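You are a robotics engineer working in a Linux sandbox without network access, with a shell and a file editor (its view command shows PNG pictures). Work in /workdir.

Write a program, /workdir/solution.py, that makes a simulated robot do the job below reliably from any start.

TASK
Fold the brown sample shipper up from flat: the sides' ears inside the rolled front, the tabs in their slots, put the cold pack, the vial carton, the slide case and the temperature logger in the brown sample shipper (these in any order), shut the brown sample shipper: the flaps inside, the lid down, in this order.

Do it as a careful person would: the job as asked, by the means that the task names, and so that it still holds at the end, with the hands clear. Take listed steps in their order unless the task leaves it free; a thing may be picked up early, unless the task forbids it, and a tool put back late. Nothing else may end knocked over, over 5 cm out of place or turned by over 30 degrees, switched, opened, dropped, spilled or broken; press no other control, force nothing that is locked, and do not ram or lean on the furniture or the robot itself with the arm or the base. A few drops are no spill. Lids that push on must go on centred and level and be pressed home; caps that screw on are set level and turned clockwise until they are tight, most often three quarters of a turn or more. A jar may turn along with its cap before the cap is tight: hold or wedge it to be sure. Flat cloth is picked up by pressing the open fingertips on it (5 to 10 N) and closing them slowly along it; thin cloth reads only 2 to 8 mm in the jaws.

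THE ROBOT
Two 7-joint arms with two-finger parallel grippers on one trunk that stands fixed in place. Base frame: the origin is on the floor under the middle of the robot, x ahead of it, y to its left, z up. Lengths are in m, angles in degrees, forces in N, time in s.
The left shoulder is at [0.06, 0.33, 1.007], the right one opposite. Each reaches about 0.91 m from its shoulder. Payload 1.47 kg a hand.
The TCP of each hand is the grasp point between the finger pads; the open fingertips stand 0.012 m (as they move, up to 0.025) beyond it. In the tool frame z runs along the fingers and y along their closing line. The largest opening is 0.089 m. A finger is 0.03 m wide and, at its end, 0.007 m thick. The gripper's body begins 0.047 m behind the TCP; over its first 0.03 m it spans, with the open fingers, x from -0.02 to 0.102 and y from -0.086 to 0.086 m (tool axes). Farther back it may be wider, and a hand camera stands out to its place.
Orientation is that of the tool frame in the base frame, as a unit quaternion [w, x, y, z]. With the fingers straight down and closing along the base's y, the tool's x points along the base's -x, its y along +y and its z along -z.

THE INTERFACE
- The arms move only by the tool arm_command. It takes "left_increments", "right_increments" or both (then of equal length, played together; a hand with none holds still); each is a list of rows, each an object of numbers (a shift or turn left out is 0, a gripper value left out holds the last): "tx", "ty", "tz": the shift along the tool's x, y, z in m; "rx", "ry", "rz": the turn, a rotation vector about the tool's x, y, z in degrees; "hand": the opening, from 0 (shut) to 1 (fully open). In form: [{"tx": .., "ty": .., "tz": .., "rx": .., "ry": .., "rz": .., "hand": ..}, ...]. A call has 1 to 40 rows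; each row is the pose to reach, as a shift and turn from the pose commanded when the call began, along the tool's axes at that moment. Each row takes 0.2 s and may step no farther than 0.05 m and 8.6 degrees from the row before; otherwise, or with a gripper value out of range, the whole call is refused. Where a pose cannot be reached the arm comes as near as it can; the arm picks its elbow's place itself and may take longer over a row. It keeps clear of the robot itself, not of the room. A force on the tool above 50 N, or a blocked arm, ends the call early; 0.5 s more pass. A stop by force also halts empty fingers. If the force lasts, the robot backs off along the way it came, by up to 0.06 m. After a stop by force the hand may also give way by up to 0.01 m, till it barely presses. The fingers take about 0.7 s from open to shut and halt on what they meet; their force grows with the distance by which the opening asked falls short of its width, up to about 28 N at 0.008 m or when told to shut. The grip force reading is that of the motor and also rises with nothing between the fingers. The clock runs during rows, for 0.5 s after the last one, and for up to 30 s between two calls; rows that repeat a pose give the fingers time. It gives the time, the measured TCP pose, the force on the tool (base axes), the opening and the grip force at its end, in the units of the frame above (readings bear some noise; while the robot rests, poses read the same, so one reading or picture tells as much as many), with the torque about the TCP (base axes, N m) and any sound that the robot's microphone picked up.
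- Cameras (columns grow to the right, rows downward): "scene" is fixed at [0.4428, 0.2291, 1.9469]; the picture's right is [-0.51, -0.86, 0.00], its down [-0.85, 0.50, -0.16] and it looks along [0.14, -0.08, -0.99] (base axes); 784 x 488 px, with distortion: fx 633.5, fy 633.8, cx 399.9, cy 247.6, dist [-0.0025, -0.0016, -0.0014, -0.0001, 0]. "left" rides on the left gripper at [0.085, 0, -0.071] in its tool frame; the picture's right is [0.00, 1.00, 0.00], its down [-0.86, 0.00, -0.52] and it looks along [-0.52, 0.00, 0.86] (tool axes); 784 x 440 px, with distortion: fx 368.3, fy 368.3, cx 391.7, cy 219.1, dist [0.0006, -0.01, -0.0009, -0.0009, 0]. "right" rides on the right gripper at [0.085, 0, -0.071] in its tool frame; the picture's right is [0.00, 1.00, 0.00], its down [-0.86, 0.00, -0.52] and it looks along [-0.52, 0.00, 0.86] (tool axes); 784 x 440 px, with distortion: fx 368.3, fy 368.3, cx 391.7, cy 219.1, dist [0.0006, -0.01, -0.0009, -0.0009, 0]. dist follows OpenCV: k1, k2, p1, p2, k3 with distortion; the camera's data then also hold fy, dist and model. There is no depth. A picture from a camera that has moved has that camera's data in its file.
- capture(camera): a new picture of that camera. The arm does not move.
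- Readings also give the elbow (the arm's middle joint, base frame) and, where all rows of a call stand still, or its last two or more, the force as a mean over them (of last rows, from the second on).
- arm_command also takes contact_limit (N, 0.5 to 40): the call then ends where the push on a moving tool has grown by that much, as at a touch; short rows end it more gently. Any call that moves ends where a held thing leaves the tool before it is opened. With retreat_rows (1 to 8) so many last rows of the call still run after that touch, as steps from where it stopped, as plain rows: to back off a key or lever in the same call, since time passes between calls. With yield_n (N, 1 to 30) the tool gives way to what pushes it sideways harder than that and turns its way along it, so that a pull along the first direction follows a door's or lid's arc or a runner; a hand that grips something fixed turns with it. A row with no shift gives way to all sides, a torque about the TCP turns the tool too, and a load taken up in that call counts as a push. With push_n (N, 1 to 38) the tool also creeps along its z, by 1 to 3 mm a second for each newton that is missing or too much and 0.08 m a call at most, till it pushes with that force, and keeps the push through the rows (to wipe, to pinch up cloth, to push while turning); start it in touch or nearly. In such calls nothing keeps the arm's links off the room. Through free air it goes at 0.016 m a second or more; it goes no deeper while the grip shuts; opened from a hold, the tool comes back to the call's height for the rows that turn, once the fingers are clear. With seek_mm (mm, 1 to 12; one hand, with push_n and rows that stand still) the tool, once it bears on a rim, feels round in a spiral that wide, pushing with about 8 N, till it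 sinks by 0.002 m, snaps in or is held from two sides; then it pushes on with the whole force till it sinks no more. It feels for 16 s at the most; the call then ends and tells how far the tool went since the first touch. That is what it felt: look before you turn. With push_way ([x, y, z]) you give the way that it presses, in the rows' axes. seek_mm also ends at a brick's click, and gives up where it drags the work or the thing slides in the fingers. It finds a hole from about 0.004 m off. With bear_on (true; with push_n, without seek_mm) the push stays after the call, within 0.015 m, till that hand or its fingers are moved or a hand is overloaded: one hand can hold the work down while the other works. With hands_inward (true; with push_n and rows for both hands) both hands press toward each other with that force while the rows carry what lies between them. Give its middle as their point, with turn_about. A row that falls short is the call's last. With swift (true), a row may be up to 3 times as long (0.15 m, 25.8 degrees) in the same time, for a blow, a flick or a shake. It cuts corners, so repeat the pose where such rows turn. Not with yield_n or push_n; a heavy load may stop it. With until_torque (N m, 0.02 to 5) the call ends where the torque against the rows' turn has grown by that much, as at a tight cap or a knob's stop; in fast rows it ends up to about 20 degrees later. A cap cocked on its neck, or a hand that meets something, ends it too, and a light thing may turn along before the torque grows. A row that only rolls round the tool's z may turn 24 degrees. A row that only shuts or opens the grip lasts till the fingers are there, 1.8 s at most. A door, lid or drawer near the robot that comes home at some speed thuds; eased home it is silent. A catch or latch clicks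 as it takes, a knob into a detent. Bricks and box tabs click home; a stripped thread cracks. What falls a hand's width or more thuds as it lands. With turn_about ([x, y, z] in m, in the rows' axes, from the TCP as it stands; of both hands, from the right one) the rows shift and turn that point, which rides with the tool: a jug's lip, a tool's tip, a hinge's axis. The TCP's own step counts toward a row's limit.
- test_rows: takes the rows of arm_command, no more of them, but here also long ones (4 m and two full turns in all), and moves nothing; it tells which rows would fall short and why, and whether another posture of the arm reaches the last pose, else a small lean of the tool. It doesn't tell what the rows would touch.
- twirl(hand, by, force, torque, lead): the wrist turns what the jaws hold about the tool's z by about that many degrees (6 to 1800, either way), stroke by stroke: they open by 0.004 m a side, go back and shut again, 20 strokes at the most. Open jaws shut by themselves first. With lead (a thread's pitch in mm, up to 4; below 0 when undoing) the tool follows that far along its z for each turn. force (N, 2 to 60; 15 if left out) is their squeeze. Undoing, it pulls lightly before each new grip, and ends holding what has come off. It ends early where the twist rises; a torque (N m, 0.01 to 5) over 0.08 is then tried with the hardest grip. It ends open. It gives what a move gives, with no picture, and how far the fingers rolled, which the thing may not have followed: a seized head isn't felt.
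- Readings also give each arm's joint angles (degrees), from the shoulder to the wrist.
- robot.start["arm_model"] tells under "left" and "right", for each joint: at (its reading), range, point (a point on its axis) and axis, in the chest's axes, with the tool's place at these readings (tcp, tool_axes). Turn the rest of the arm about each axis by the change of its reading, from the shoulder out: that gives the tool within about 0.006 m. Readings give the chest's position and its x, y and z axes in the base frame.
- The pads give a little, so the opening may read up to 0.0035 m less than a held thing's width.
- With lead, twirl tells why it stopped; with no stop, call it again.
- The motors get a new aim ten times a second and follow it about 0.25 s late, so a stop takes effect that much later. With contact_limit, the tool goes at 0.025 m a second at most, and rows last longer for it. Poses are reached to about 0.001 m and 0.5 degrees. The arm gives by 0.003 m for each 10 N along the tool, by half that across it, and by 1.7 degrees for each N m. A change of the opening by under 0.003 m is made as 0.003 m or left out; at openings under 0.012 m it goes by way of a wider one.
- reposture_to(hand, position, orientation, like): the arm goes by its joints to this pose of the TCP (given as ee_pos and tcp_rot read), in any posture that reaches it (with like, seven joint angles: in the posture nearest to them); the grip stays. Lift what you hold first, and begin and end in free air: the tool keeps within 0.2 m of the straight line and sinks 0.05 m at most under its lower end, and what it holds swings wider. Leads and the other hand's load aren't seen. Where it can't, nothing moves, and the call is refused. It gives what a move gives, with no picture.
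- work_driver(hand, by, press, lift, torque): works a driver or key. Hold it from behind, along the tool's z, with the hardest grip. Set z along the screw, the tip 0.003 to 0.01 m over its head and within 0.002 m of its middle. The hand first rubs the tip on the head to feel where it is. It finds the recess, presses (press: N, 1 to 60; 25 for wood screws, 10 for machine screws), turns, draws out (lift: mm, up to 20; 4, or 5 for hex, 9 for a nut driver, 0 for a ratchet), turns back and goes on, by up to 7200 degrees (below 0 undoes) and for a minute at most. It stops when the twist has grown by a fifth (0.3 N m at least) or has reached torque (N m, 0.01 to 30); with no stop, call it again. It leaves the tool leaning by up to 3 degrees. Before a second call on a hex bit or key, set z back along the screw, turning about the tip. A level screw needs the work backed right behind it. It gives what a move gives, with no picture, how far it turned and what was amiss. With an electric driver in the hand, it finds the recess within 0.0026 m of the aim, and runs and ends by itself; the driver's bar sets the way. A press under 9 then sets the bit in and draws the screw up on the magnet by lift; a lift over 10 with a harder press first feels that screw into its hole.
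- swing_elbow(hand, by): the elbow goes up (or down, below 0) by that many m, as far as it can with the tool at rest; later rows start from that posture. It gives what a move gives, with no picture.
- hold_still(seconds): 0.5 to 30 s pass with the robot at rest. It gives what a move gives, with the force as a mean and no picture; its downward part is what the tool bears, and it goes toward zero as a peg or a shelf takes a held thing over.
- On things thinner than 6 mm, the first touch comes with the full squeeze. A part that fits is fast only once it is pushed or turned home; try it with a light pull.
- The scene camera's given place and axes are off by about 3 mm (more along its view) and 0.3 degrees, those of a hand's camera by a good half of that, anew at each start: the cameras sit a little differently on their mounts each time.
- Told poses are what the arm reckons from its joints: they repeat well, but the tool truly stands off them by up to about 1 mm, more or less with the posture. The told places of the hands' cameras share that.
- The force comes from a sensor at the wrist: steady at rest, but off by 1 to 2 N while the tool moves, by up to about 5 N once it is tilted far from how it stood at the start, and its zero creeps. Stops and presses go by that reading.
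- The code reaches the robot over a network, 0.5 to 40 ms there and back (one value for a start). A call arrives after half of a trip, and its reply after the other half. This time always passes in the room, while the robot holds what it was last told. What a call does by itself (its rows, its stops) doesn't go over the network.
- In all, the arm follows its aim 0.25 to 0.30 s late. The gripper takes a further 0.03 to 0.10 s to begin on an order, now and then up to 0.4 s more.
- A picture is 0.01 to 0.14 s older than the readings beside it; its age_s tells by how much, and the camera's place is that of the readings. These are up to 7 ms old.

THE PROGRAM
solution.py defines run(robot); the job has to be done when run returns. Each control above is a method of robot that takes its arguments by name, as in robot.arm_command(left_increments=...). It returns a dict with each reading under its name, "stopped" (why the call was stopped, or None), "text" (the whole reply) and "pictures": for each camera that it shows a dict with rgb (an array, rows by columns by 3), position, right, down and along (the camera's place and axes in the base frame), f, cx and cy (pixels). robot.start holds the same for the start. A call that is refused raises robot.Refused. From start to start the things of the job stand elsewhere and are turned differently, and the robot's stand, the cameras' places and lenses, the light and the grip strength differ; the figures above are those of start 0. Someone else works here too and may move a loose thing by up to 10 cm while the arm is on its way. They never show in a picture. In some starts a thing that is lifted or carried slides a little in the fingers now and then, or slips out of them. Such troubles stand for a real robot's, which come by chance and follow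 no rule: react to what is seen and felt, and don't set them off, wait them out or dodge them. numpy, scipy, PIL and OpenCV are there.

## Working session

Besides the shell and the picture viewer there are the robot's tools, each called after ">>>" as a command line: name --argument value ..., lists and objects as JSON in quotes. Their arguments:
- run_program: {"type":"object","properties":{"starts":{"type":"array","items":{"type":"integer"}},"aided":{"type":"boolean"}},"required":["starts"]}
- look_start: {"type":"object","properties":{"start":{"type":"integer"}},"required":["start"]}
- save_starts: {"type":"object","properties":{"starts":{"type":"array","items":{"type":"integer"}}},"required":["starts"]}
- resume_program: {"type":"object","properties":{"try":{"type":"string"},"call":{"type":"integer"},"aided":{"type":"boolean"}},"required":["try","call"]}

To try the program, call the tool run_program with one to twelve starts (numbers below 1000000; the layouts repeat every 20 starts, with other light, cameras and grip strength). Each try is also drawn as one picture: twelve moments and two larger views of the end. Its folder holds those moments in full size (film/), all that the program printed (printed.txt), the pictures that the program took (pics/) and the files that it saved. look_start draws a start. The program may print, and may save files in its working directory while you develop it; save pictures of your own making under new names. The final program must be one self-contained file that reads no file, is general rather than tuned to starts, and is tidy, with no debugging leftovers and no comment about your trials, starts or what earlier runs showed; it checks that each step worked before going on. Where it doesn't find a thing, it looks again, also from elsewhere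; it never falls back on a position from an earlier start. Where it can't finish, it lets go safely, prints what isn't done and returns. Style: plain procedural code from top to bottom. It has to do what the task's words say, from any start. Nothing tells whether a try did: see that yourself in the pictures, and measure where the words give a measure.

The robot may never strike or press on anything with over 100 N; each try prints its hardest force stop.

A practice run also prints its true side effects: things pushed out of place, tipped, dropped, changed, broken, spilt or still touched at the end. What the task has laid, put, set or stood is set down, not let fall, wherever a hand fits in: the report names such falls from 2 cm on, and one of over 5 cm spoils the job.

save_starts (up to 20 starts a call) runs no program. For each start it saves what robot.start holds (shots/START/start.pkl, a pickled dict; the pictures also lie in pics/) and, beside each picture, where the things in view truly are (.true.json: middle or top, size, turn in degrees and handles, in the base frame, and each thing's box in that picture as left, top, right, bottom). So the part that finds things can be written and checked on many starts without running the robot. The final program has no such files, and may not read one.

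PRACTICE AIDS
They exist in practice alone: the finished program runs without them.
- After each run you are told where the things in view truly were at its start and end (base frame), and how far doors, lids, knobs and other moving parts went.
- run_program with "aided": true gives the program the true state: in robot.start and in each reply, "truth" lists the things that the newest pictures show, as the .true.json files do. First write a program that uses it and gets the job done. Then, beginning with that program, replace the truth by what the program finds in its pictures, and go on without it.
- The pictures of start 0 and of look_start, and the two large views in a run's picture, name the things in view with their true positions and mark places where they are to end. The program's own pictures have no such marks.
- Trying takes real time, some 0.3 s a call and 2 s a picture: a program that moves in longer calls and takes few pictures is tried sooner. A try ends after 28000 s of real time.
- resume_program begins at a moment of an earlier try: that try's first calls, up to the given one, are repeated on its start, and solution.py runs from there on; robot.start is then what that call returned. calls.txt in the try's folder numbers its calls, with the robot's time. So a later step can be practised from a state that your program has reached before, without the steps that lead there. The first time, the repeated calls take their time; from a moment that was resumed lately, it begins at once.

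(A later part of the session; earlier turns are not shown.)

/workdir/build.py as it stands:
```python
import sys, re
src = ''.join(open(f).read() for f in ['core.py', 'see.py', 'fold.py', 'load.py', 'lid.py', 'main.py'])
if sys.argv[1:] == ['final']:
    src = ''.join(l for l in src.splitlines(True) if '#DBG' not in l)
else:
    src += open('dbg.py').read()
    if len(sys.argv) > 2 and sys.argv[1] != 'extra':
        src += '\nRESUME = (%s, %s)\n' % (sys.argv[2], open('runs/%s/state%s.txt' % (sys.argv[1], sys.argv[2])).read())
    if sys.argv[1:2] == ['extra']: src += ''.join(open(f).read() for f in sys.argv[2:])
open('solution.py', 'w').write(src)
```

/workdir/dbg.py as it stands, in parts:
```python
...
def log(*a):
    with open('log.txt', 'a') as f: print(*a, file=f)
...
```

```bash
cd /workdir; cat > ll.sh <<'E'
grep -v -e '^search' -e '^   look' -e ' end L' -e unwound -e ' over ' runs/$1/log.txt | sed -e 's/array(//g; s/np.float64//g; s/\[(.left_ee.*//; s/  */ /g; s/L(.*//; s/\([0-9]\.[0-9]\)[0-9]\{5,\}/\1/g; s/call [0-9]*//' | cut -c1-170
E
sh ll.sh $(ls runs | tail -1)
```

```text
===== 5 put the items in 373.1 
cold pack right ([ -70.3, -320.6, 0. ]), [-0.2, 1. , 0. ]), 0) ([-27., 38., 3.]), [0., 1., 0.]), (0.0)) 45 34
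 item cold pack [ -69. -322.] err ([ 3.3, 0.8, -0.1]), 0.858, 0) 0.68 [-0.8 -0.2] 
387.2 grip 45.1 
EMULATED DROP cold pack -103
 fell to [ -30.6 -124.9 37. ] tilt 90
TROUBLE emulated 
cold pack right ([-13.7, -97.7, 0. ]), [-0.9, 0.5, 0. ]), 0) ([ 0., -150., 0.]), [0., 1., 0.]), (0.0)) 75 -10
 item cold pack [ -0.3 -149.2] err ([ 28.2, -27.1, -3. ]), 0.887, 90) 0.59 NO LABEL 
 survey cold pack [ -26.4 -127.9 31.5] up [-0.07, -0.98, 0.16] tilt 81 true tilt 90 err [ 3.9 -3.7 -5.5] ([108, 108, 108, 108, 108], 5) 
cold pack right ([ -27.2, -137.7, 21.5]), [-0.1, -1. , -0. ]), -15) ([ 0., -150., 0.]), [0., 1., 0.]), (45.0)) 45 11
 item cold pack [-34.3 -87.9] err ([ -0.6, 36.8, -87. ]), 0.887, 90) 0.65 NO LABEL 
 survey cold pack [ -31.3 -117.5 31.5] up [-0.02, 1.0, 0.1] tilt 85 true tilt 90 err [-0. 7.1 -5.5] ([100, 100, 100, 100, 100], 5) 
440.2 met [ -32.5 -104.4 43.2] 
TROUBLE the fingers met something on the way to the cold pack 
cold pack right ([-14.2, -89.1, 21.5]), [0.5, 0.9, 0. ]), -15) ([ 0., -150., 0.]), [0., 1., 0.]), (45.0)) 45 -8
 item cold pack [ -53.3 -165.8] err ([-26. , -36.7, 54. ]), 0.887, 90) 0.68 NO LABEL 
 survey cold pack [ -33.9 -138.8 31.8] up [-0.04, -0.96, 0.29] tilt 73 true tilt 90 err [ -4.3 -11.5 -5.2] ([93, 93, 93, 93, 93], 4) 
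cold pack right ([ -34.3, -148.3, 21.8]), [-0.1, -1. , -0. ]), -15) ([ 0., -150., 0.]), [0., 1., 0.]), (45.0)) 45 21
 item cold pack [-32.4 -87.4] err ([ 1.7, 39.5, -84. ]), 0.887, 90) 0.64 NO LABEL 
 survey cold pack [ -31.7 -119.2 31.7] up [-0.01, 1.0, 0.1] tilt 84 true tilt 90 err [-0.4 7.8 -5.3] ([100, 100, 100, 100, 100], 5) 
cold pack right ([ -31.8, -109.3, 21.7]), [-0., 1., 0.]), -15) ([ 0., -150., 0.]), [0., 1., 0.]), (45.0)) 45 5
 item cold pack [ -32.2 -164.4] err ([ -4.9, -37.2, 84. ]), 0.887, 90) 0.78 NO LABEL 
 survey cold pack [ -28.8 -134. 32.8] up [-0.04, -0.97, 0.23] tilt 77 true tilt 90 err [ 1.2 -7.2 -4.2] ([117, 117, 117, 117, 117], 5) 
cold pack right ([ -29.2, -143.7, 22.8]), [-0., -1., -0.]), -15) ([ 0., -150., 0.]), [0., 1., 0.]), (45.0)) 45 18
 item cold pack [-34.2 -89.3] err ([ -0.3, 37.8, -84. ]), 0.887, 90) 0.65 NO LABEL 
 survey cold pack [ -32.1 -119.5 31.9] up [-0.03, 0.99, 0.1] tilt 84 true tilt 90 err [-0.8 7.5 -5.1] ([101, 101, 101, 101, 101], 5) 
515.9 met [ -31.4 -106.8 42.6] 
TROUBLE the fingers met something on the way to the cold pack 
cold pack right ([-16. , -93.5, 21.9]), [0.5, 0.9, 0. ]), -15) ([ 0., -150., 0.]), [0., 1., 0.]), (45.0)) 45 -10
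 item cold pack [ -52.1 -165.6] err ([-25. , -35.9, 55. ]), 0.887, 90) 0.68 NO LABEL 
 survey cold pack [ -33.3 -138.4 32. ] up [-0.04, -0.96, 0.27] tilt 74 true tilt 90 err [ -3.7 -10.6 -5. ] ([94, 94, 94, 94, 94], 4) 
cold pack right ([ -33.6, -148. , 22. ]), [-0.1, -1. , -0. ]), -15) ([ 0., -150., 0.]), [0., 1., 0.]), (45.0)) 45 21
 item cold pack [-31.9 -88.5] err ([ 2.3, 38.9, -83. ]), 0.887, 90) 0.65 NO LABEL 
 survey cold pack [ -31.1 -120.2 31.6] up [-0.03, 0.99, 0.1] tilt 84 true tilt 90 err [ 0.1 7.3 -5.4] ([100, 100, 100, 100, 100], 5) 
cold pack right ([ -31.4, -110.3, 21.6]), [-0., 1., 0.]), -15) ([ 0., -150., 0.]), [0., 1., 0.]), (45.0)) 45 5
 item cold pack [ -29.8 -166.8] err ([ -2.9, -39.2, -89. ]), 0.887, 90) 0.78 NO LABEL 
 survey cold pack [ -27.8 -133.5 33.1] up [-0.03, -0.98, 0.21] tilt 78 true tilt 90 err [ 2.2 -6.3 -3.9] ([115, 115, 115, 115, 115], 5) 
582.4 grip 45.1 
589.8 down 45.1 [ -1.7 -147.4 10.9] 
cold pack right ([ -0.6, -143.2, 0. ]), [-0., 1., 0.]), 0) ([-27., 38., 3.]), [0., 1., 0.]), (0.0)) 45 29
 item cold pack [ -0.7 -141.7] err ([ 1.9, 1.1, -2. ]), 0.858, 180) 0.61 NO LABEL 
 survey cold pack [ -0.5 -145.9 9.4] up [-0.0, -0.29, 0.96] tilt 17 true tilt 180 err [ 1.7 -3.1 1.4] ([100, 100, 100, 100, 100], 5) 
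cold pack right ([ -0.5, -148.8, 3. ]), [-0.1, 1. , 0. ]), 0) ([ 0., -150., 0.]), [0., 1., 0.]), (-15.0)) 45 30
 item cold pack [ -0.9 -141.4] err ([ 1.7, 1.4, -2. ]), 0.858, 180) 0.62 NO LABEL 
 survey cold pack [ 0. -146.5 6.9] up [-0.07, -0.28, 0.96] tilt 17 true tilt 180 err [ 2.2 -3.8 -1.1] ([93, 93, 93, 93, 93], 5) 
629.0 grip 44.8 
635.8 down 44.8 [ -2.5 -152.3 18.1] 
cold pack right ([ -0.8, -142.7, 0. ]), [-0., 1., 0.]), 0) ([-27., 38., 3.]), [0., 1., 0.]), (0.0)) 45 29
 item cold pack [ -1. -141.2] err ([ 1.6, 1.5, -1. ]), 0.858, 180) 0.61 NO LABEL 
 survey cold pack [ -0.9 -146. 9.1] up [-0.0, -0.29, 0.96] tilt 17 true tilt 180 err [ 1.2 -3.3 1.1] ([102, 102, 102, 102, 102], 5) 
cold pack right ([ -0.9, -149. , 3. ]), [-0., 1., 0.]), 0) ([ 0., -150., 0.]), [0., 1., 0.]), (-15.0)) 45 31
 item cold pack [ 0.2 -141.4] err ([ 2.7, 1.2, -1. ]), 0.858, 180) 0.62 NO LABEL 
 survey cold pack [ -0.3 -146.2 7.9] up [-0.06, -0.29, 0.96] tilt 17 true tilt 180 err [ 1.7 -3.6 -0.1] ([96, 96, 96, 96, 96], 5) 
680.2 grip 45.1 
687.0 down 45.1 [ 0.9 -150.7 19. ] 
cold pack right ([ 1.7, -141.6, 0. ]), [0., 1., 0.]), 0) ([-27., 38., 3.]), [0., 1., 0.]), (0.0)) 45 26
 item cold pack [ 3.2 -141.4] err ([ 2.5, 0.9, -1. ]), 0.858, 180) 0.6 NO LABEL 
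 survey cold pack [ 2.8 -145.9 8.6] up [-0.02, -0.29, 0.96] tilt 17 true tilt 180 err [ 1.7 -3.5 0.6] ([101, 101, 101, 101, 101], 5) 
cold pack right ([ 2.6, -148.7, 3. ]), [-0., 1., 0.]), 0) ([ 0., -150., 0.]), [0., 1., 0.]), (-15.0)) 45 31
 item cold pack [ 2.4 -141.4] err ([ 1.7, 1. , -1. ]), 0.858, 180) 0.63 NO LABEL 
 survey cold pack [ 3. -145.7 8. ] up [-0.05, -0.29, 0.96] tilt 17 true tilt 180 err [ 1.9 -3.4 -0. ] ([94, 94, 94, 94, 94], 5) 
728.9 grip 44.8 
735.1 down 44.8 [ -0.1 -151.7 19.8] 
cold pack right ([ 1.5, -144.6, 0. ]), [0., 1., 0.]), 0) ([-27., 38., 3.]), [0., 1., 0.]), (0.0)) 45 31
 item cold pack [ 1.4 -143.1] err ([ 1.7, 1.5, -1. ]), 0.858, 180) 0.62 NO LABEL 
 survey cold pack [ 1.6 -147.9 9.1] up [-0.0, -0.3, 0.96] tilt 17 true tilt 180 err [ 1.5 -3.3 1.1] ([100, 100, 100, 100, 100], 5) 
cold pack right ([ 1.6, -150.8, 3. ]), [-0., 1., -0.]), 0) ([ 0., -150., 0.]), [0., 1., 0.]), (-15.0)) 45 32
 item cold pack [ 1.2 -143.4] err ([ 1.5, 1.2, -1. ]), 0.858, 180) 0.6 NO LABEL 
 survey cold pack [ 1.9 -147.8 8.3] up [-0.07, -0.29, 0.95] tilt 18 true tilt 180 err [ 1.8 -3.2 0.3] ([93, 93, 93, 93, 93], 5) 
775.2 grip 45.1 
781.3 down 45.1 [ -0.5 -151.1 18.2] 
cold pack right ([ 0.4, -142.2, 0. ]), [0., 1., 0.]), 0) ([-27., 38., 3.]), [0., 1., 0.]), (0.0)) 45 27
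 item cold pack [ 1.9 -142.1] err ([ 2.6, 0.5, -1. ]), 0.858, 180) 0.59 NO LABEL 
 survey cold pack [ 1.2 -146.1 8.6] up [-0.02, -0.29, 0.96] tilt 17 true tilt 180 err [ 1.5 -3.5 0.6] ([102, 102, 102, 102, 102], 5) 
cold pack right ([ 1., -149., 3.]), [-0., 1., -0.]), 0) ([ 0., -150., 0.]), [0., 1., 0.]), (-15.0)) 45 31
 item cold pack [ 0.8 -141.7] err ([ 1.5, 1. , -1. ]), 0.858, 180) 0.62 NO LABEL 
 survey cold pack [ 1.4 -145.9 7.9] up [-0.06, -0.29, 0.96] tilt 17 true tilt 180 err [ 1.7 -3.3 -0.1] ([96, 96, 96, 96, 96], 5) 
823.1 grip 45.1 
829.2 down 45.1 [ 0.4 -151.2 18.5] 
cold pack right ([ 1.8, -142. , 0. ]), [0., 1., 0.]), 0) ([-27., 38., 3.]), [0., 1., 0.]), (0.0)) 45 28
 item cold pack [ 1.8 -142. ] err ([ 2.2, 0.7, -1. ]), 0.858, 180) 0.57 NO LABEL 
 survey cold pack [ 1.9 -145.5 9. ] up [-0.01, -0.29, 0.96] tilt 17 true tilt 180 err [ 2. -2.8 1. ] ([100, 100, 100, 100, 127], 5) 
cold pack right ([ 1.8, -148.4, 3. ]), [-0., 1., 0.]), 0) ([ 0., -150., 0.]), [0., 1., 0.]), (-15.0)) 45 30
 item cold pack [ 1.5 -141. ] err ([ 2. , 1.7, -1. ]), 0.858, 180) 0.62 NO LABEL 
 survey cold pack [ 2.4 -145.5 7.6] up [-0.06, -0.28, 0.96] tilt 17 true tilt 180 err [ 2.5 -2.9 -0.4] ([95, 95, 95, 95, 95], 5) 
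869.8 grip 45.1 
875.8 down 44.8 [ 0.1 -150.6 19.5] 
cold pack right ([ 0.8, -142.2, 0. ]), [0., 1., 0.]), 0) ([-27., 38., 3.]), [0., 1., 0.]), (0.0)) 45 27
 item cold pack [ 2.3 -142.1] err ([ 2.9, 0.6, -1. ]), 0.858, 180) 0.59 NO LABEL 
 survey cold pack [ 1.6 -146.3 8.5] up [-0.01, -0.29, 0.96] tilt 17 true tilt 180 err [ 1.9 -3.6 0.5] ([101, 101, 101, 101, 101], 5) 
cold pack right ([ 1.5, -149.2, 3. ]), [-0., 1., 0.]), 0) ([ 0., -150., 0.]), [0., 1., 0.]), (-15.0)) 45 31
 item cold pack [ 2.7 -141.7] err ([ 3.4, 0.9, -1. ]), 0.858, 180) 0.62 NO LABEL 
 survey cold pack [ 1.8 -146.2 7.7] up [-0.07, -0.29, 0.95] tilt 17 true tilt 180 err [ 2.1 -3.5 -0.3] ([93, 93, 93, 93, 93], 5) 
915.3 grip 44.8 
921.5 down 44.8 [ -0.7 -150.9 18.7] 
cold pack right ([ 1. , -141.8, 0. ]), [0., 1., 0.]), 0) ([-27., 38., 3.]), [0., 1., 0.]), (0.0)) 45 28
 item cold pack [ 1. -141.8] err ([ 1.3, 0.8, -1. ]), 0.858, 180) 0.6 NO LABEL 
 survey cold pack [ 1.3 -145.3 7.6] up [-0.05, -0.27, 0.96] tilt 16 true tilt 180 err [ 1.3 -2.7 -0.4] ([101, 101, 101, 101, 101], 5) 
cold pack right ([ 0.8, -148. , 3. ]), [-0., 1., 0.]), 0) ([ 0., -150., 0.]), [0., 1., 0.]), (-15.0)) 45 31
 item cold pack [ 2.3 -140.7] err ([ 2.8, 1.8, -1. ]), 0.858, 180) 0.62 NO LABEL 
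 survey cold pack [ 1.4 -145.2 8.3] up [-0.07, -0.29, 0.95] tilt 17 true tilt 180 err [ 1.5 -2.6 0.3] ([96, 96, 96, 96, 96], 5) 
963.0 grip 45.1 
969.1 down 45.1 [ 0.2 -151.9 18.4] 
cold pack right ([ 1.3, -142.1, 0. ]), [0., 1., 0.]), 0) ([-27., 38., 3.]), [0., 1., 0.]), (0.0)) 45 28
 item cold pack [ 1.3 -142.1] err ([ 1.6, 0.3, -1. ]), 0.858, 180) 0.6 NO LABEL 
 survey cold pack [ 1.4 -145.8 9. ] up [-0.01, -0.29, 0.96] tilt 17 true tilt 180 err [ 1.3 -3.4 1. ] ([103, 103, 103, 103, 103], 5) 
cold pack right ([ 1.4, -148.7, 3. ]), [-0., 1., 0.]), 0) ([ 0., -150., 0.]), [0., 1., 0.]), (-15.0)) 45 31
 item cold pack [ 2.5 -141.2] err ([ 2.8, 1.1, -1. ]), 0.858, 180) 0.61 NO LABEL 
 survey cold pack [ 1.7 -145.9 8. ] up [-0.06, -0.28, 0.96] tilt 17 true tilt 180 err [ 1.6 -3.4 -0. ] ([96, 96, 96, 96, 96], 5) 
1010.6 grip 44.8 
1016.6 down 44.8 [ 0.6 -150.8 21.2] 
cold pack right ([ 1.9, -145.3, 0. ]), [0., 1., 0.]), 0) ([-27., 38., 3.]), [0., 1., 0.]), (0.0)) 45 31
 item cold pack [ 1.7 -143.8] err ([ 1.7, 1.9, -1. ]), 0.858, 180) 0.61 NO LABEL 
 survey cold pack [ 2. -148.6 9. ] up [-0.0, -0.3, 0.96] tilt 17 true tilt 180 err [ 1.6 -2.9 1. ] ([99, 99, 99, 99, 99], 5) 
cold pack right ([ 2. , -151.6, 3. ]), [-0., 1., 0.]), 0) ([ 0., -150., 0.]), [0., 1., 0.]), (-15.0)) 45 33
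 item cold pack [ 1.6 -144.1] err ([ 1.6, 1.6, -1. ]), 0.858, 180) 0.62 NO LABEL 
 survey cold pack [ 2.2 -148.6 7.7] up [-0.06, -0.29, 0.96] tilt 17 true tilt 180 err [ 1.8 -2.9 -0.3] ([90, 90, 90, 90, 90], 5) 
1059.2 grip 45.1 
1065.3 down 45.1 [ -0.2 -151.3 18.8] 
cold pack right ([ 1.6, -144.9, 0. ]), [-0., 1., 0.]), 0) ([-27., 38., 3.]), [0., 1., 0.]), (0.0)) 45 31
 item cold pack [ 1.4 -143.4] err ([ 1.6, 2.4, -1. ]), 0.858, 180) 0.62 NO LABEL 
 survey cold pack [ 1.8 -148.4 8. ] up [-0.04, -0.27, 0.96] tilt 16 true tilt 180 err [ 1.5 -2.6 -0. ] ([98, 98, 98, 98, 98], 5) 
cold pack right ([ 1.4, -151.1, 3. ]), [-0., 1., 0.]), 0) ([ 0., -150., 0.]), [0., 1., 0.]), (-15.0)) 45 34
 item cold pack [ 1.4 -143.9] err ([ 1.5, 1.9, -1. ]), 0.858, 180) 0.62 NO LABEL 
 survey cold pack [ 1.8 -148.2 8.2] up [-0.06, -0.29, 0.96] tilt 17 true tilt 180 err [ 1.5 -2.4 0.2] ([92, 92, 92, 92, 92], 5) 
1104.7 grip 44.8 
1110.9 down 44.8 [ -0.3 -151.7 18.6] 
TROUBLE the cold pack is not at its spot 
cold pack right ([ 0.7, -142. , 0. ]), [0., 1., 0.]), 0) ([-27., 38., 3.]), [0., 1., 0.]), (0.0)) 45 28
 item cold pack [ 2.2 -141.8] err ([ 2.8, 0.7, -1. ]), 0.858, 180) 0.6 NO LABEL 
 survey cold pack [ 1.3 -145.8 8.3] up [-0.01, -0.29, 0.96] tilt 17 true tilt 180 err [ 1.4 -3.2 0.3] ([101, 101, 101, 101, 101], 5) 
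cold pack right ([ 1.2, -148.7, 3. ]), [-0., 1., 0.]), 0) ([ 0., -150., 0.]), [0., 1., 0.]), (-15.0)) 45 30
 item cold pack [ 2.2 -139.7] err ([ 2.9, 2.8, -1. ]), 0.858, 180) 0.61 NO LABEL 
 survey cold pack [ 1.3 -145.6 8.1] up [-0.06, -0.29, 0.95] tilt 18 true tilt 180 err [ 1.5 -3. 0.1] ([95, 95, 95, 95, 95], 5) 
1154.1 grip 44.8 
1160.8 down 44.8 [ 1. -151.1 18.7] 
cold pack right ([ 1.9, -142. , 0. ]), [0., 1., 0.]), 0) ([-27., 38., 3.]), [0., 1., 0.]), (0.0)) 45 26
 item cold pack [ 3.4 -141.9] err ([2.3, 0.6, 0. ]), 0.858, 180) 0.58 NO LABEL 
 survey cold pack [ 2.8 -146.3 8.3] up [-0.03, -0.28, 0.96] tilt 16 true tilt 180 err [ 1.4 -3.7 0.3] ([101, 101, 101, 101, 101], 5) 
cold pack right ([ 2.6, -149.1, 3. ]), [-0., 1., -0.]), 0) ([ 0., -150., 0.]), [0., 1., 0.]), (-15.0)) 45 31
 item cold pack [ 2.4 -141.8] err ([1.4, 0.8, 0. ]), 0.858, 180) 0.59 NO LABEL 
 survey cold pack [ 3.1 -146. 7.8] up [-0.07, -0.28, 0.96] tilt 17 true tilt 180 err [ 1.7 -3.4 -0.2] ([94, 94, 94, 94, 94], 5) 
1202.1 grip 45.1 
1208.3 down 45.1 [ -0.4 -151.9 19.8] 
cold pack right ([ -0.2, -142.8, 0. ]), [0., 1., 0.]), 0) ([-27., 38., 3.]), [0., 1., 0.]), (0.0)) 45 28
 item cold pack [ 1.3 -142.6] err ([ 2.7, 1. , -1. ]), 0.858, 180) 0.62 NO LABEL 
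 survey cold pack [ 0.7 -147. 8.8] up [-0.01, -0.29, 0.96] tilt 17 true tilt 180 err [ 1.8 -3.3 0.8] ([100, 100, 100, 100, 100], 5) 
cold pack right ([ 0.6, -149.9, 3. ]), [-0., 1., -0.]), 0) ([ 0., -150., 0.]), [0., 1., 0.]), (-15.0)) 45 32
 item cold pack [ 1.8 -142.4] err ([ 3.3, 1.2, -1. ]), 0.858, 180) 0.62 NO LABEL 
 survey cold pack [ 0.9 -147.3 7.1] up [-0.08, -0.29, 0.95] tilt 17 true tilt 180 err [ 1.9 -3.6 -0.9] ([91, 91, 91, 91, 91], 5) 
1247.4 grip 45.1 
1253.6 down 45.1 [ -0.2 -150.8 19.1] 
cold pack right ([ 0.9, -143.4, 0. ]), [0., 1., 0.]), 0) ([-27., 38., 3.]), [0., 1., 0.]), (0.0)) 45 28
 item cold pack [ 2.4 -143.2] err ([ 3. , 1.3, -1. ]), 0.858, 180) 0.61 NO LABEL 
 survey cold pack [ 1.8 -147.6 8.5] up [-0.01, -0.29, 0.96] tilt 17 true tilt 180 err [ 1.9 -2.9 0.5] ([99, 99, 99, 99, 99], 5) 
cold pack right ([ 1.7, -150.4, 3. ]), [-0., 1., 0.]), 0) ([ 0., -150., 0.]), [0., 1., 0.]), (-15.0)) 45 32
 item cold pack [ 2.7 -141.4] err ([ 3.4, 3.1, -1. ]), 0.858, 180) 0.63 NO LABEL 
 survey cold pack [ 2.1 -147.5 7.9] up [-0.06, -0.28, 0.96] tilt 17 true tilt 180 err [ 2.2 -2.9 -0.1] ([93, 93, 93, 93, 93], 5) 
1293.6 grip 45.1 
1299.6 down 45.1 [ 0.4 -151.5 18.4] 
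cold pack right ([ 1.6, -142.2, 0. ]), [0., 1., 0.]), 0) ([-27., 38., 3.]), [0., 1., 0.]), (0.0)) 45 28
 item cold pack [ 1.6 -142.2] err ([2.2, 0.4, 0. ]), 0.858, 180) 0.59 NO LABEL 
 survey cold pack [ 1.9 -145.5 9.3] up [-0.01, -0.29, 0.96] tilt 17 true tilt 180 err [ 2.1 -2.9 1.3] ([102, 102, 102, 102, 102], 5) 
cold pack right ([ 1.8, -148.4, 3. ]), [-0., 1., -0.]), 0) ([ 0., -150., 0.]), [0., 1., 0.]), (-15.0)) 45 30
 item cold pack [ 1.4 -141. ] err ([2.1, 1.6, 0. ]), 0.858, 180) 0.62 NO LABEL 
 survey cold pack [ 1.9 -145.5 8.1] up [-0.06, -0.29, 0.95] tilt 17 true tilt 180 err [ 2.2 -2.9 0.1] ([96, 96, 96, 96, 96], 5) 
1339.2 grip 45.1 
1345.2 down 45.1 [ -0.4 -151.2 18.7] 
cold pack right ([ 1.3, -144.9, 0. ]), [0., 1., 0.]), 0) ([-27., 38., 3.]), [0., 1., 0.]), (0.0)) 45 31
 item cold pack [ 2.6 -143.3] err ([ 3.4, 1.5, -1. ]), 0.858, 180) 0.63 NO LABEL 
 survey cold pack [ 1.3 -148.1 9.1] up [-0.01, -0.29, 0.96] tilt 17 true tilt 180 err [ 1.6 -3.2 1.1] ([98, 98, 98, 98, 98], 5) 
< truncated lines 174-964 >
... , 3. ]), [-0., 1., 0.]), 0) ([ 0., -150., 0.]), [0., 1., 0.]), (-15.0)) 45 31
 item cold pack [ 0.5 -141.7] err ([ 1.1, 1.2, -1. ]), 0.858, 180) 0.62 NO LABEL 
 survey cold pack [ 1.2 -145.9 8.2] up [-0.06, -0.29, 0.95] tilt 17 true tilt 180 err [ 1.4 -3.1 0.2] ([96, 96, 96, 96, 96], 5) 
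5989.9 grip 44.8 
5996.6 down 44.8 [ -0.5 -151.1 20. ] 
cold pack right ([ 0.8, -141.9, 0. ]), [0., 1., 0.]), 0) ([-27., 38., 3.]), [0., 1., 0.]), (0.0)) 45 27
 item cold pack [ 2.3 -141.8] err ([ 3. , 0.8, -1. ]), 0.858, 180) 0.59 NO LABEL 
 survey cold pack [ 1.8 -146.3 8.2] up [-0.02, -0.28, 0.96] tilt 16 true tilt 180 err [ 2. -3.7 0.2] ([100, 100, 100, 100, 100], 5) 
cold pack right ([ 1.5, -149.1, 3. ]), [-0., 1., -0.]), 0) ([ 0., -150., 0.]), [0., 1., 0.]), (-15.0)) 45 31
 item cold pack [ 2.7 -140.2] err ([ 3.5, 2.3, -1. ]), 0.858, 180) 0.63 NO LABEL 
 survey cold pack [ 2. -146. 7.7] up [-0.06, -0.29, 0.96] tilt 17 true tilt 180 err [ 2.3 -3.3 -0.3] ([95, 95, 95, 95, 95], 5) 
6041.9 grip 45.1 
6048.7 down 45.1 [ 0.5 -151.7 18.9] 
cold pack right ([ 1.9, -143.1, 0. ]), [0., 1., 0.]), 0) ([-27., 38., 3.]), [0., 1., 0.]), (0.0)) 45 27
 item cold pack [ 3.4 -143. ] err ([ 2.5, 0.6, -1. ]), 0.858, 180) 0.6 NO LABEL 
 survey cold pack [ 2.8 -147.3 8.2] up [-0.02, -0.28, 0.96] tilt 16 true tilt 180 err [ 1.6 -3.7 0.2] ([100, 100, 100, 100, 100], 5) 
cold pack right ([ 2.6, -150.2, 3. ]), [-0., 1., 0.]), 0) ([ 0., -150., 0.]), [0., 1., 0.]), (-15.0)) 45 32
 item cold pack [ 2.4 -142.9] err ([ 1.6, 0.8, -1. ]), 0.858, 180) 0.62 NO LABEL 
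 survey cold pack [ 2.9 -146.9 8.1] up [-0.07, -0.29, 0.95] tilt 17 true tilt 180 err [ 1.7 -3.3 0.1] ([94, 94, 94, 94, 94], 5) 
6095.8 grip 45.1 
6102.0 down 45.1 [ 0.5 -151.9 18.6] 
cold pack right ([ 0.5, -141.6, 0. ]), [0., 1., 0.]), 0) ([-27., 38., 3.]), [0., 1., 0.]), (0.0)) 45 27
 item cold pack [ 0.5 -141.6] err ([2.2, 1. , 1. ]), 0.858, 180) 0.57 NO LABEL 
 survey cold pack [ 0.8 -145.7 7.5] up [-0.07, -0.28, 0.96] tilt 17 true tilt 180 err [ 2.1 -3.1 -0.5] ([101, 101, 101, 101, 103], 5) 
cold pack right ([ 0.1, -148.5, 3. ]), [0., 1., 0.]), 0) ([ 0., -150., 0.]), [0., 1., 0.]), (-15.0)) 45 31
 item cold pack [ 0.4 -141.2] err ([2.1, 1.4, 1. ]), 0.858, 180) 0.61 NO LABEL 
 survey cold pack [ 0.7 -145.2 8.2] up [-0.07, -0.29, 0.96] tilt 17 true tilt 180 err [ 2.1 -2.6 0.2] ([96, 96, 96, 96, 96], 5) 
6147.7 grip 44.8 
6153.7 down 44.8 [ -0.4 -151.8 18.5] 
cold pack right ([ 1.4, -142.3, 0. ]), [0., 1., 0.]), 0) ([-27., 38., 3.]), [0., 1., 0.]), (0.0)) 45 28
 item cold pack [ 1.4 -142.3] err ([ 1.7, 0.3, -1. ]), 0.858, 180) 0.59 NO LABEL 
 survey cold pack [ 1.5 -145.9 8.9] up [-0.0, -0.29, 0.96] tilt 17 true tilt 180 err [ 1.5 -3.3 0.9] ([101, 101, 102, 102, 102], 5) 
cold pack right ([ 1.4, -148.8, 3. ]), [-0., 1., 0.]), 0) ([ 0., -150., 0.]), [0., 1., 0.]), (-15.0)) 45 30
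 item cold pack [ 2.6 -141.3] err ([ 3. , 1.2, -1. ]), 0.858, 180) 0.61 NO LABEL 
 survey cold pack [ 2. -145.9 8.2] up [-0.06, -0.29, 0.96] tilt 17 true tilt 180 err [ 2. -3.4 0.2] ([96, 96, 96, 96, 96], 5) 
6201.8 grip 45.1 
6207.9 down 45.1 [ 0.5 -151.3 19.6] 
cold pack right ([ 1.2, -142.6, 0. ]), [0., 1., 0.]), 0) ([-27., 38., 3.]), [0., 1., 0.]), (0.0)) 45 28
 item cold pack [ 1.1 -141.1] err ([1.5, 2.5, 0. ]), 0.858, 180) 0.62 NO LABEL 
 survey cold pack [ 1.2 -146. 9.4] up [-0.0, -0.3, 0.95] tilt 17 true tilt 180 err [ 1.2 -2.4 1.4] ([101, 101, 102, 102, 102], 5) 
cold pack right ([ 1.2, -149. , 3. ]), [-0., 1., 0.]), 0) ([ 0., -150., 0.]), [0., 1., 0.]), (-15.0)) 45 31
 item cold pack [ 0.8 -141.5] err ([1.2, 2.1, 0. ]), 0.858, 180) 0.6 NO LABEL 
 survey cold pack [ 1.6 -146.1 8.3] up [-0.06, -0.29, 0.95] tilt 17 true tilt 180 err [ 1.5 -2.5 0.3] ([93, 93, 93, 93, 93], 5) 
6253.0 grip 45.1 
6259.8 down 45.1 [ -1.3 -152.1 18.9] 
cold pack right ([ 0.6, -148.6, 0. ]), [0., 1., 0.]), 0) ([-27., 38., 3.]), [0., 1., 0.]), (0.0)) 45 35
 item cold pack [ 0.4 -147.1] err ([ 1.4, 1.7, -1. ]), 0.858, 180) 0.62 NO LABEL 
 survey cold pack [ 0.6 -151. 9.5] up [0.0, -0.3, 0.95] tilt 17 true tilt 180 err [ 1.2 -2.2 1.5] ([96, 96, 97, 96, 96], 5) 
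cold pack right ([ 0.6, -154. , 3. ]), [-0., 1., 0.]), 0) ([ 0., -150., 0.]), [0., 1., 0.]), (-15.0)) 45 36
 item cold pack [ 1.7 -146.4] err ([ 2.7, 2.3, -1. ]), 0.858, 180) 0.62 NO LABEL 
 survey cold pack [ 0.9 -151.2 8.3] up [-0.06, -0.29, 0.95] tilt 17 true tilt 180 err [ 1.5 -2.4 0.3] ([89, 89, 89, 89, 89], 5) 
6307.5 grip 45.1 
6313.7 down 45.1 [ 0.9 -150.9 18.2] 
cold pack right ([ 1.6, -140.7, 0. ]), [0., 1., 0.]), 0) ([-27., 38., 3.]), [0., 1., 0.]), (0.0)) 45 25
 item cold pack [ 3.2 -142. ] err ([ 2.4, -0.8, -1. ]), 0.858, 180) 0.55 NO LABEL 
 survey cold pack [ 2.4 -145.2 8.2] up [-0.01, -0.29, 0.96] tilt 17 true tilt 180 err [ 1.3 -3.8 0.2] ([100, 100, 100, 100, 100], 5) 
cold pack right ([ 2.2, -148. , 3. ]), [-0., 1., 0.]), 0) ([ 0., -150., 0.]), [0., 1., 0.]), (-15.0)) 45 30
 item cold pack [ 1.9 -140.7] err ([ 1.3, 0.7, -1. ]), 0.858, 180) 0.61 NO LABEL 
 survey cold pack [ 2.5 -144.6 8.6] up [-0.05, -0.29, 0.96] tilt 17 true tilt 180 err [ 1.5 -3.2 0.6] ([97, 97, 97, 97, 97], 5) 
6356.4 grip 44.8 
6362.6 down 44.8 [ -0.2 -151.2 18.2] 
cold pack right ([ 0.3, -142.4, 0. ]), [0., 1., 0.]), 0) ([-27., 38., 3.]), [0., 1., 0.]), (0.0)) 45 27
 item cold pack [ 1.8 -142.3] err ([ 2.3, 0.3, -1. ]), 0.858, 180) 0.59 NO LABEL 
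 survey cold pack [ 1.4 -146.4 8.3] up [-0.02, -0.28, 0.96] tilt 17 true tilt 180 err [ 1.5 -3.8 0.3] ([100, 100, 100, 100, 126], 5) 
cold pack right ([ 1.3, -149.3, 3. ]), [-0., 1., 0.]), 0) ([ 0., -150., 0.]), [0., 1., 0.]), (-15.0)) 45 31
 item cold pack [ 1. -142.] err ([ 1.5, 0.7, -1. ]), 0.858, 180) 0.63 NO LABEL 
 survey cold pack [ 1.5 -146.1 7.9] up [-0.06, -0.29, 0.95] tilt 17 true tilt 180 err [ 1.6 -3.5 -0.1] ([96, 96, 96, 98, 98], 5) 
6406.7 grip 45.1 
6412.9 down 44.8 [ 0.2 -151.3 18.6] 
cold pack right ([ 2.2, -142.8, 0. ]), [0., 1., 0.]), 0) ([-27., 38., 3.]), [0., 1., 0.]), (0.0)) 45 29
 item cold pack [ 2.1 -141.3] err ([ 1.4, 2.3, -1. ]), 0.858, 180) 0.6 NO LABEL 
 survey cold pack [ 2.5 -146.6 7.8] up [-0.03, -0.27, 0.96] tilt 16 true tilt 180 err [ 1.3 -3. -0.2] ([102, 102, 102, 102, 102], 5) 
cold pack right ([ 2.2, -149.4, 3. ]), [-0., 1., 0.]), 0) ([ 0., -150., 0.]), [0., 1., 0.]), (-15.0)) 45 32
 item cold pack [ 2.1 -142.2] err ([ 1.3, 1.5, -1. ]), 0.858, 180) 0.62 NO LABEL 
 survey cold pack [ 2.5 -146.3 8. ] up [-0.06, -0.29, 0.96] tilt 17 true tilt 180 err [ 1.3 -2.7 -0. ] ([97, 97, 97, 97, 98], 5) 
6460.3 grip 45.1 
6466.5 down 45.1 [ 0.2 -150.8 17.7] 
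TROUBLE the cold pack is not at its spot 
cold pack right ([ 1.5, -142.1, 0. ]), [0., 1., 0.]), 0) ([-27., 38., 3.]), [0., 1., 0.]), (0.0)) 45 28
 item cold pack [ 1.5 -142.1] err ([ 1.6, 0.6, -1. ]), 0.858, 180) 0.6 NO LABEL 
 survey cold pack [ 1.7 -146. 7.6] up [-0.07, -0.28, 0.96] tilt 17 true tilt 180 err [ 1.5 -3.3 -0.4] ([101, 101, 101, 101, 101], 5) 
cold pack right ([ 1.1, -148.8, 3. ]), [-0., 1., -0.]), 0) ([ 0., -150., 0.]), [0., 1., 0.]), (-15.0)) 45 32
 item cold pack [ 1.3 -141.5] err ([ 1.5, 1.2, -1. ]), 0.858, 180) 0.61 NO LABEL 
 survey cold pack [ 1.9 -145.7 7.9] up [-0.07, -0.29, 0.95] tilt 17 true tilt 180 err [ 1.7 -3.1 -0.1] ([96, 96, 96, 96, 96], 5) 
6511.2 grip 44.8 
6518.0 down 44.8 [ 0.2 -151.6 19.6] 
cold pack right ([ 1.2, -143. , 0. ]), [-0., 1., 0.]), 0) ([-27., 38., 3.]), [0., 1., 0.]), (0.0)) 45 29
 item cold pack [ 1.2 -143. ] err ([ 1.5, 0.5, -1. ]), 0.858, 180) 0.62 NO LABEL 
 survey cold pack [ 1.5 -146.5 9.5] up [-0.01, -0.29, 0.96] tilt 17 true tilt 180 err [ 1.5 -3.1 1.5] ([102, 102, 103, 103, 103], 5) 
cold pack right ([ 1.4, -149.5, 3. ]), [-0., 1., 0.]), 0) ([ 0., -150., 0.]), [0., 1., 0.]), (-15.0)) 45 31
 item cold pack [ 1.1 -142.1] err ([ 1.5, 1.4, -1. ]), 0.858, 180) 0.59 NO LABEL 
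 survey cold pack [ 1.6 -146.8 7.9] up [-0.06, -0.28, 0.96] tilt 17 true tilt 180 err [ 1.7 -3.4 -0.1] ([96, 96, 96, 96, 96], 5) 
6562.6 grip 44.8 
6568.8 down 44.8 [ 0.4 -150.5 18.4] 
cold pack right ([ 1.8, -144.1, 0. ]), [0., 1., 0.]), 0) ([-27., 38., 3.]), [0., 1., 0.]), (0.0)) 45 30
 item cold pack [ 1.7 -142.6] err ([2. , 2.1, 0. ]), 0.858, 180) 0.61 NO LABEL 
 survey cold pack [ 2. -147.7 8.5] up [-0.0, -0.29, 0.96] tilt 17 true tilt 180 err [ 1.9 -3. 0.5] ([101, 101, 101, 101, 101], 5) 
cold pack right ([ 2. , -150.6, 3. ]), [-0., 1., 0.]), 0) ([ 0., -150., 0.]), [0., 1., 0.]), (-15.0)) 45 32
 item cold pack [ 1.6 -143.2] err ([1.9, 1.5, 0. ]), 0.858, 180) 0.6 NO LABEL 
 survey cold pack [ 2.3 -147.6 7.8] up [-0.07, -0.29, 0.95] tilt 17 true tilt 180 err [ 2.2 -2.9 -0.2] ([96, 96, 96, 96, 96], 5) 
6615.6 grip 45.1 
6621.7 down 45.1 [ -0.4 -151.1 19.1] 
cold pack right ([ 1.5, -147.1, 0. ]), [-0., 1., 0.]), 0) ([-27., 38., 3.]), [0., 1., 0.]), (0.0)) 45 33
 item cold pack [ 2.9 -145.5] err ([ 2.8, 1. , -1. ]), 0.858, 180) 0.62 NO LABEL 
 survey cold pack [ 1.9 -150. 8.3] up [-0.06, -0.29, 0.95] tilt 17 true tilt 180 err [ 1.4 -3.4 0.3] ([97, 97, 97, 97, 97], 5) 
cold pack right ([ 1.3, -152.9, 3. ]), [-0., 1., -0.]), 0) ([ 0., -150., 0.]), [0., 1., 0.]), (-15.0)) 45 35
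 item cold pack [ 1.5 -145.5] err ([ 1.4, 1.1, -1. ]), 0.858, 180) 0.62 NO LABEL 
 survey cold pack [ 2. -149.8 8.2] up [-0.06, -0.29, 0.95] tilt 17 true tilt 180 err [ 1.5 -3.2 0.2] ([92, 92, 92, 93, 93], 5) 
6665.8 grip 44.8 
6672.5 down 44.8 [ 0.6 -151.1 18.9] 
cold pack right ([ 0.9, -143.5, 0. ]), [0., 1., 0.]), 0) ([-27., 38., 3.]), [0., 1., 0.]), (0.0)) 45 28
 item cold pack [ 2.4 -143.4] err ([ 2.7, 1.3, -1. ]), 0.858, 180) 0.62 NO LABEL 
 survey cold pack [ 1.9 -147.6 8.1] up [-0.03, -0.28, 0.96] tilt 16 true tilt 180 err [ 1.8 -2.9 0.1] ([101, 101, 101, 101, 137], 5) 
cold pack right ([ 1.6, -150.4, 3. ]), [-0., 1., 0.]), 0) ([ 0., -150., 0.]), [0., 1., 0.]), (-15.0)) 45 33
 item cold pack [ 1.4 -143.1] err ([ 1.8, 1.6, -1. ]), 0.858, 180) 0.59 NO LABEL 
 survey cold pack [ 2.2 -147.1 8.2] up [-0.06, -0.29, 0.96] tilt 17 true tilt 180 err [ 2.2 -2.4 0.2] ([95, 95, 95, 95, 95], 5) 
6713.8 grip 44.8 
6720.5 down 44.8 [ -0.7 -151.4 18.1] 
cold pack right ([ 1. , -141.7, 0. ]), [0., 1., 0.]), 0) ([-27., 38., 3.]), [0., 1., 0.]), (0.0)) 45 28
 item cold pack [ 1. -141.7] err ([ 2. , 0.7, -1. ]), 0.858, 180) 0.57 NO LABEL 
 survey cold pack [ 1.2 -145.3 9.1] up [0.0, -0.3, 0.96] tilt 17 true tilt 180 err [ 1.9 -2.9 1.1] ([102, 102, 102, 102, 102], 5) 
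cold pack right ([ 1.2, -148.3, 3. ]), [-0., 1., -0.]), 0) ([ 0., -150., 0.]), [0., 1., 0.]), (-15.0)) 45 30
 item cold pack [ 0.8 -140.9] err ([ 1.9, 1.6, -1. ]), 0.858, 180) 0.62 NO LABEL 
 survey cold pack [ 1.5 -145.3 7.9] up [-0.06, -0.29, 0.96] tilt 17 true tilt 180 err [ 2.2 -2.9 -0.1] ([97, 97, 97, 97, 97], 5) 
6767.1 grip 45.1 
6773.2 down 45.1 [ 0.7 -152. 18.5] 
cold pack right ([ 1.9, -141.7, 0. ]), [0., 1., 0.]), 0) ([-27., 38., 3.]), [0., 1., 0.]), (0.0)) 45 27
 item cold pack [ 1.9 -141.7] err ([2. , 0.9, 0. ]), 0.858, 180) 0.57 NO LABEL 
 survey cold pack [ 2.2 -145.3 8.1] up [-0.01, -0.27, 0.96] tilt 16 true tilt 180 err [ 1.9 -2.7 0.1] ([101, 101, 102, 102, 101], 5) 
cold pack right ([ 2. , -148.1, 3. ]), [-0., 1., 0.]), 0) ([ 0., -150., 0.]), [0., 1., 0.]), (-15.0)) 45 31
 item cold pack [ 1.7 -140.8] err ([1.9, 1.8, 0. ]), 0.858, 180) 0.61 NO LABEL 
 survey cold pack [ 2.2 -145.3 7.7] up [-0.06, -0.28, 0.96] tilt 17 true tilt 180 err [ 1.9 -2.7 -0.3] ([95, 95, 95, 95, 95], 5) 
6821.3 grip 45.1 
6828.1 down 45.1 [ -0.2 -152. 18.9] 
cold pack right ([ 0.9, -143.1, 0. ]), [-0., 1., 0.]), 0) ([-27., 38., 3.]), [0., 1., 0.]), (0.0)) 45 29
 item cold pack [ 2.2 -141.5] err ([ 3.5, 2.1, -1. ]), 0.858, 180) 0.61 NO LABEL 
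 survey cold pack [ 1.2 -146.5 9.3] up [-0.0, -0.3, 0.96] tilt 17 true tilt 180 err [ 2.1 -2.8 1.3] ([101, 101, 101, 101, 101], 5) 
cold pack right ([ 1.2, -149.5, 3. ]), [-0., 1., 0.]), 0) ([ 0., -150., 0.]), [0., 1., 0.]), (-15.0)) 45 31
 item cold pack [ 2.3 -141.9] err ([ 3.6, 1.7, -1. ]), 0.858, 180) 0.61 NO LABEL 
 survey cold pack [ 1.3 -147.2 6.9] up [-0.06, -0.28, 0.96] tilt 17 true tilt 180 err [ 2.1 -3.5 -1.1] ([95, 95, 95, 95, 95], 5) 
6877.9 grip 45.1 
6884.7 down 45.1 [ 0. -150.8 18.5] 
cold pack right ([ 1.2, -142.2, 0. ]), [0., 1., 0.]), 0) ([-27., 38., 3.]), [0., 1., 0.]), (0.0)) 45 27
 item cold pack [ 2.7 -142. ] err ([ 2.9, 0.7, -1. ]), 0.858, 180) 0.6 NO LABEL 
 survey cold pack [ 2.2 -146.2 8.4] up [-0.02, -0.28, 0.96] tilt 16 true tilt 180 err [ 2. -3.4 0.4] ([102, 102, 102, 102, 102], 5) 
cold pack right ([ 2., -149., 3.]), [-0., 1., 0.]), 0) ([ 0., -150., 0.]), [0., 1., 0.]), (-15.0)) 45 31
 item cold pack [ 3.2 -141.6] err ([ 3.5, 1.1, -1. ]), 0.858, 180) 0.62 NO LABEL 
 survey cold pack [ 2.4 -145.7 8.6] up [-0.06, -0.29, 0.95] tilt 17 true tilt 180 err [ 2.2 -3. 0.6] ([96, 96, 96, 96, 96], 5) 
6931.1 grip 45.1 
6937.1 down 45.1 [ 0.9 -149.6 20.2] 
cold pack right ([ 2.3, -141.7, 0. ]), [0., 1., 0.]), 0) ([-27., 38., 3.]), [0., 1., 0.]), (0.0)) 45 27
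 item cold pack [ 2.3 -141.7] err ([ 1.6, 0.9, -1. ]), 0.858, 180) 0.57 NO LABEL 
 survey cold pack [ 2.4 -145.3 8.7] up [-0.01, -0.29, 0.96] tilt 17 true tilt 180 err [ 1.4 -2.7 0.7] ([102, 102, 102, 103, 102], 5) 
cold pack right ([ 2.4, -148.1, 3. ]), [-0., 1., 0.]), 0) ([ 0., -150., 0.]), [0., 1., 0.]), (-15.0)) 45 30
 item cold pack [ 2. -140.8] err ([ 1.4, 1.8, -1. ]), 0.858, 180) 0.61 NO LABEL 
 survey cold pack [ 2.6 -145. 8.1] up [-0.06, -0.29, 0.95] tilt 17 true tilt 180 err [ 1.6 -2.4 0.1] ([98, 98, 98, 98, 98], 5) 
6979.3 grip 45.1 
6985.4 down 45.1 [ 0.8 -151.7 18.4] 
cold pack right ([ 1.4, -142.1, 0. ]), [0., 1., 0.]), 0) ([-27., 38., 3.]), [0., 1., 0.]), (0.0)) 45 27
 item cold pack [ 2.9 -142. ] err ([ 2.6, 0.5, -1. ]), 0.858, 180) 0.58 NO LABEL 
 survey cold pack [ 2.2 -145.9 8.5] up [-0.02, -0.28, 0.96] tilt 16 true tilt 180 err [ 1.6 -3.4 0.5] ([101, 101, 101, 101, 101], 5) 
cold pack right ([ 2.1, -148.7, 3. ]), [-0., 1., 0.]), 0) ([ 0., -150., 0.]), [0., 1., 0.]), (-15.0)) 45 31
 item cold pack [ 1.8 -141.4] err ([ 1.6, 1.1, -1. ]), 0.858, 180) 0.62 NO LABEL 
 survey cold pack [ 2.4 -145.7 8. ] up [-0.06, -0.29, 0.96] tilt 17 true tilt 180 err [ 1.7 -3.2 -0. ] ([96, 96, 96, 96, 96], 5) 
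7029.2 grip 45.1 
7035.9 down 45.1 [ -0.3 -150.9 18.3] 
cold pack right ([ 1.4, -141.7, 0. ]), [0., 1., 0.]), 0) ([-27., 38., 3.]), [0., 1., 0.]), (0.0)) 45 27
 item cold pack [ 1.4 -141.7] err ([ 2.1, 0.9, -1. ]), 0.858, 180) 0.58 NO LABEL 
 survey cold pack [ 1.5 -145.2 9.2] up [-0.01, -0.29, 0.96] tilt 17 true tilt 180 err [ 1.9 -2.6 1.2] ([101, 101, 101, 101, 101], 5) 
cold pack right ([ 1.4, -148.2, 3. ]), [-0., 1., 0.]), 0) ([ 0., -150., 0.]), [0., 1., 0.]), (-15.0)) 45 30
 item cold pack [ 2.6 -140.6] err ([ 3.4, 1.9, -1. ]), 0.858, 180) 0.62 NO LABEL 
 survey cold pack [ 2. -145.4 7.8] up [-0.06, -0.29, 0.96] tilt 17 true tilt 180 err [ 2.3 -2.9 -0.2] ([96, 96, 96, 96, 96], 5) 
7083.9 grip 45.1 
7090.7 down 45.1 [ -0.4 -150.9 19. ] 
TROUBLE the cold pack is not at its spot 
```

```bash
cd /workdir && python3 build.py
grep -n "survey" runs/055_start69/log.txt | head -14 | sed -e 's/  */ /g' | cut -c1-175 | awk '{print $1,$5,$6,$7,$8, $(NF-1),$NF}'; ls runs/055_start69/pics | grep png | sort -n | sed -n '20,110p' | tr '\n' ' '
```

```text
21: [ -26.4 -127.9 31.5] call 273
24: [ -31.3 -117.5 31.5] call 285
36: [ -33.9 -138.8 31.8] call 311
39: [ -31.7 -119.2 31.7] call 323
42: [ -28.8 -134. 32.8] call 335
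45: [ -32.1 -119.5 31.9] call 347
57: [ -33.3 -138.4 32. call 373
60: [ -31.1 -120.2 31.6] call 385
63: [ -27.8 -133.5 33.1] call 397
74: [ -0.5 -145.9 9.4] call 424
77: [ 0. -146.5 6.9] call 436
88: [ -0.9 -146. 9.1] call 463
91: [ -0.3 -146.2 7.9] call 475
102: [ 2.8 -145.9 8.6] call 502
323_scene.png 335_scene.png 336_left.png 337_right.png 340_right.png 342_right.png 344_right.png 346_right.png 348_right.png 349_scene.png 352_right.png 354_right.png 356_right.png 358_right.png 360_right.png 361_scene.png 364_right.png 366_right.png 368_right.png 370_right.png 372_right.png 373_scene.png 376_right.png 378_right.png 380_right.png 382_right.png 384_right.png 385_scene.png 397_scene.png 398_left.png 399_right.png 402_right.png 404_right.png 406_right.png 408_right.png 410_right.png 411_scene.png 414_right.png 416_right.png 418_right.png 420_right.png 422_right.png 423_scene.png 426_right.png 428_right.png 430_right.png 432_right.png 434_right.png 435_scene.png 448_scene.png 449_left.png 450_right.png 453_right.png 455_right.png 457_right.png 459_right.png 461_right.png 462_scene.png 465_right.png 467_right.png 469_right.png 471_right.png 473_right.png 474_scene.png 487_scene.png 488_left.png 489_right.png 492_right.png 494_right.png 496_right.png 498_right.png 500_right.png 501_scene.png 504_right.png 506_right.png 508_right.png 510_right.png 512_right.png 513_scene.png 526_scene.png 527_left.png 528_right.png 531_right.png 533_right.png 535_right.png 537_right.png 539_right.png 540_scene.png 543_right.png 545_right.png 547_right.png 
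```

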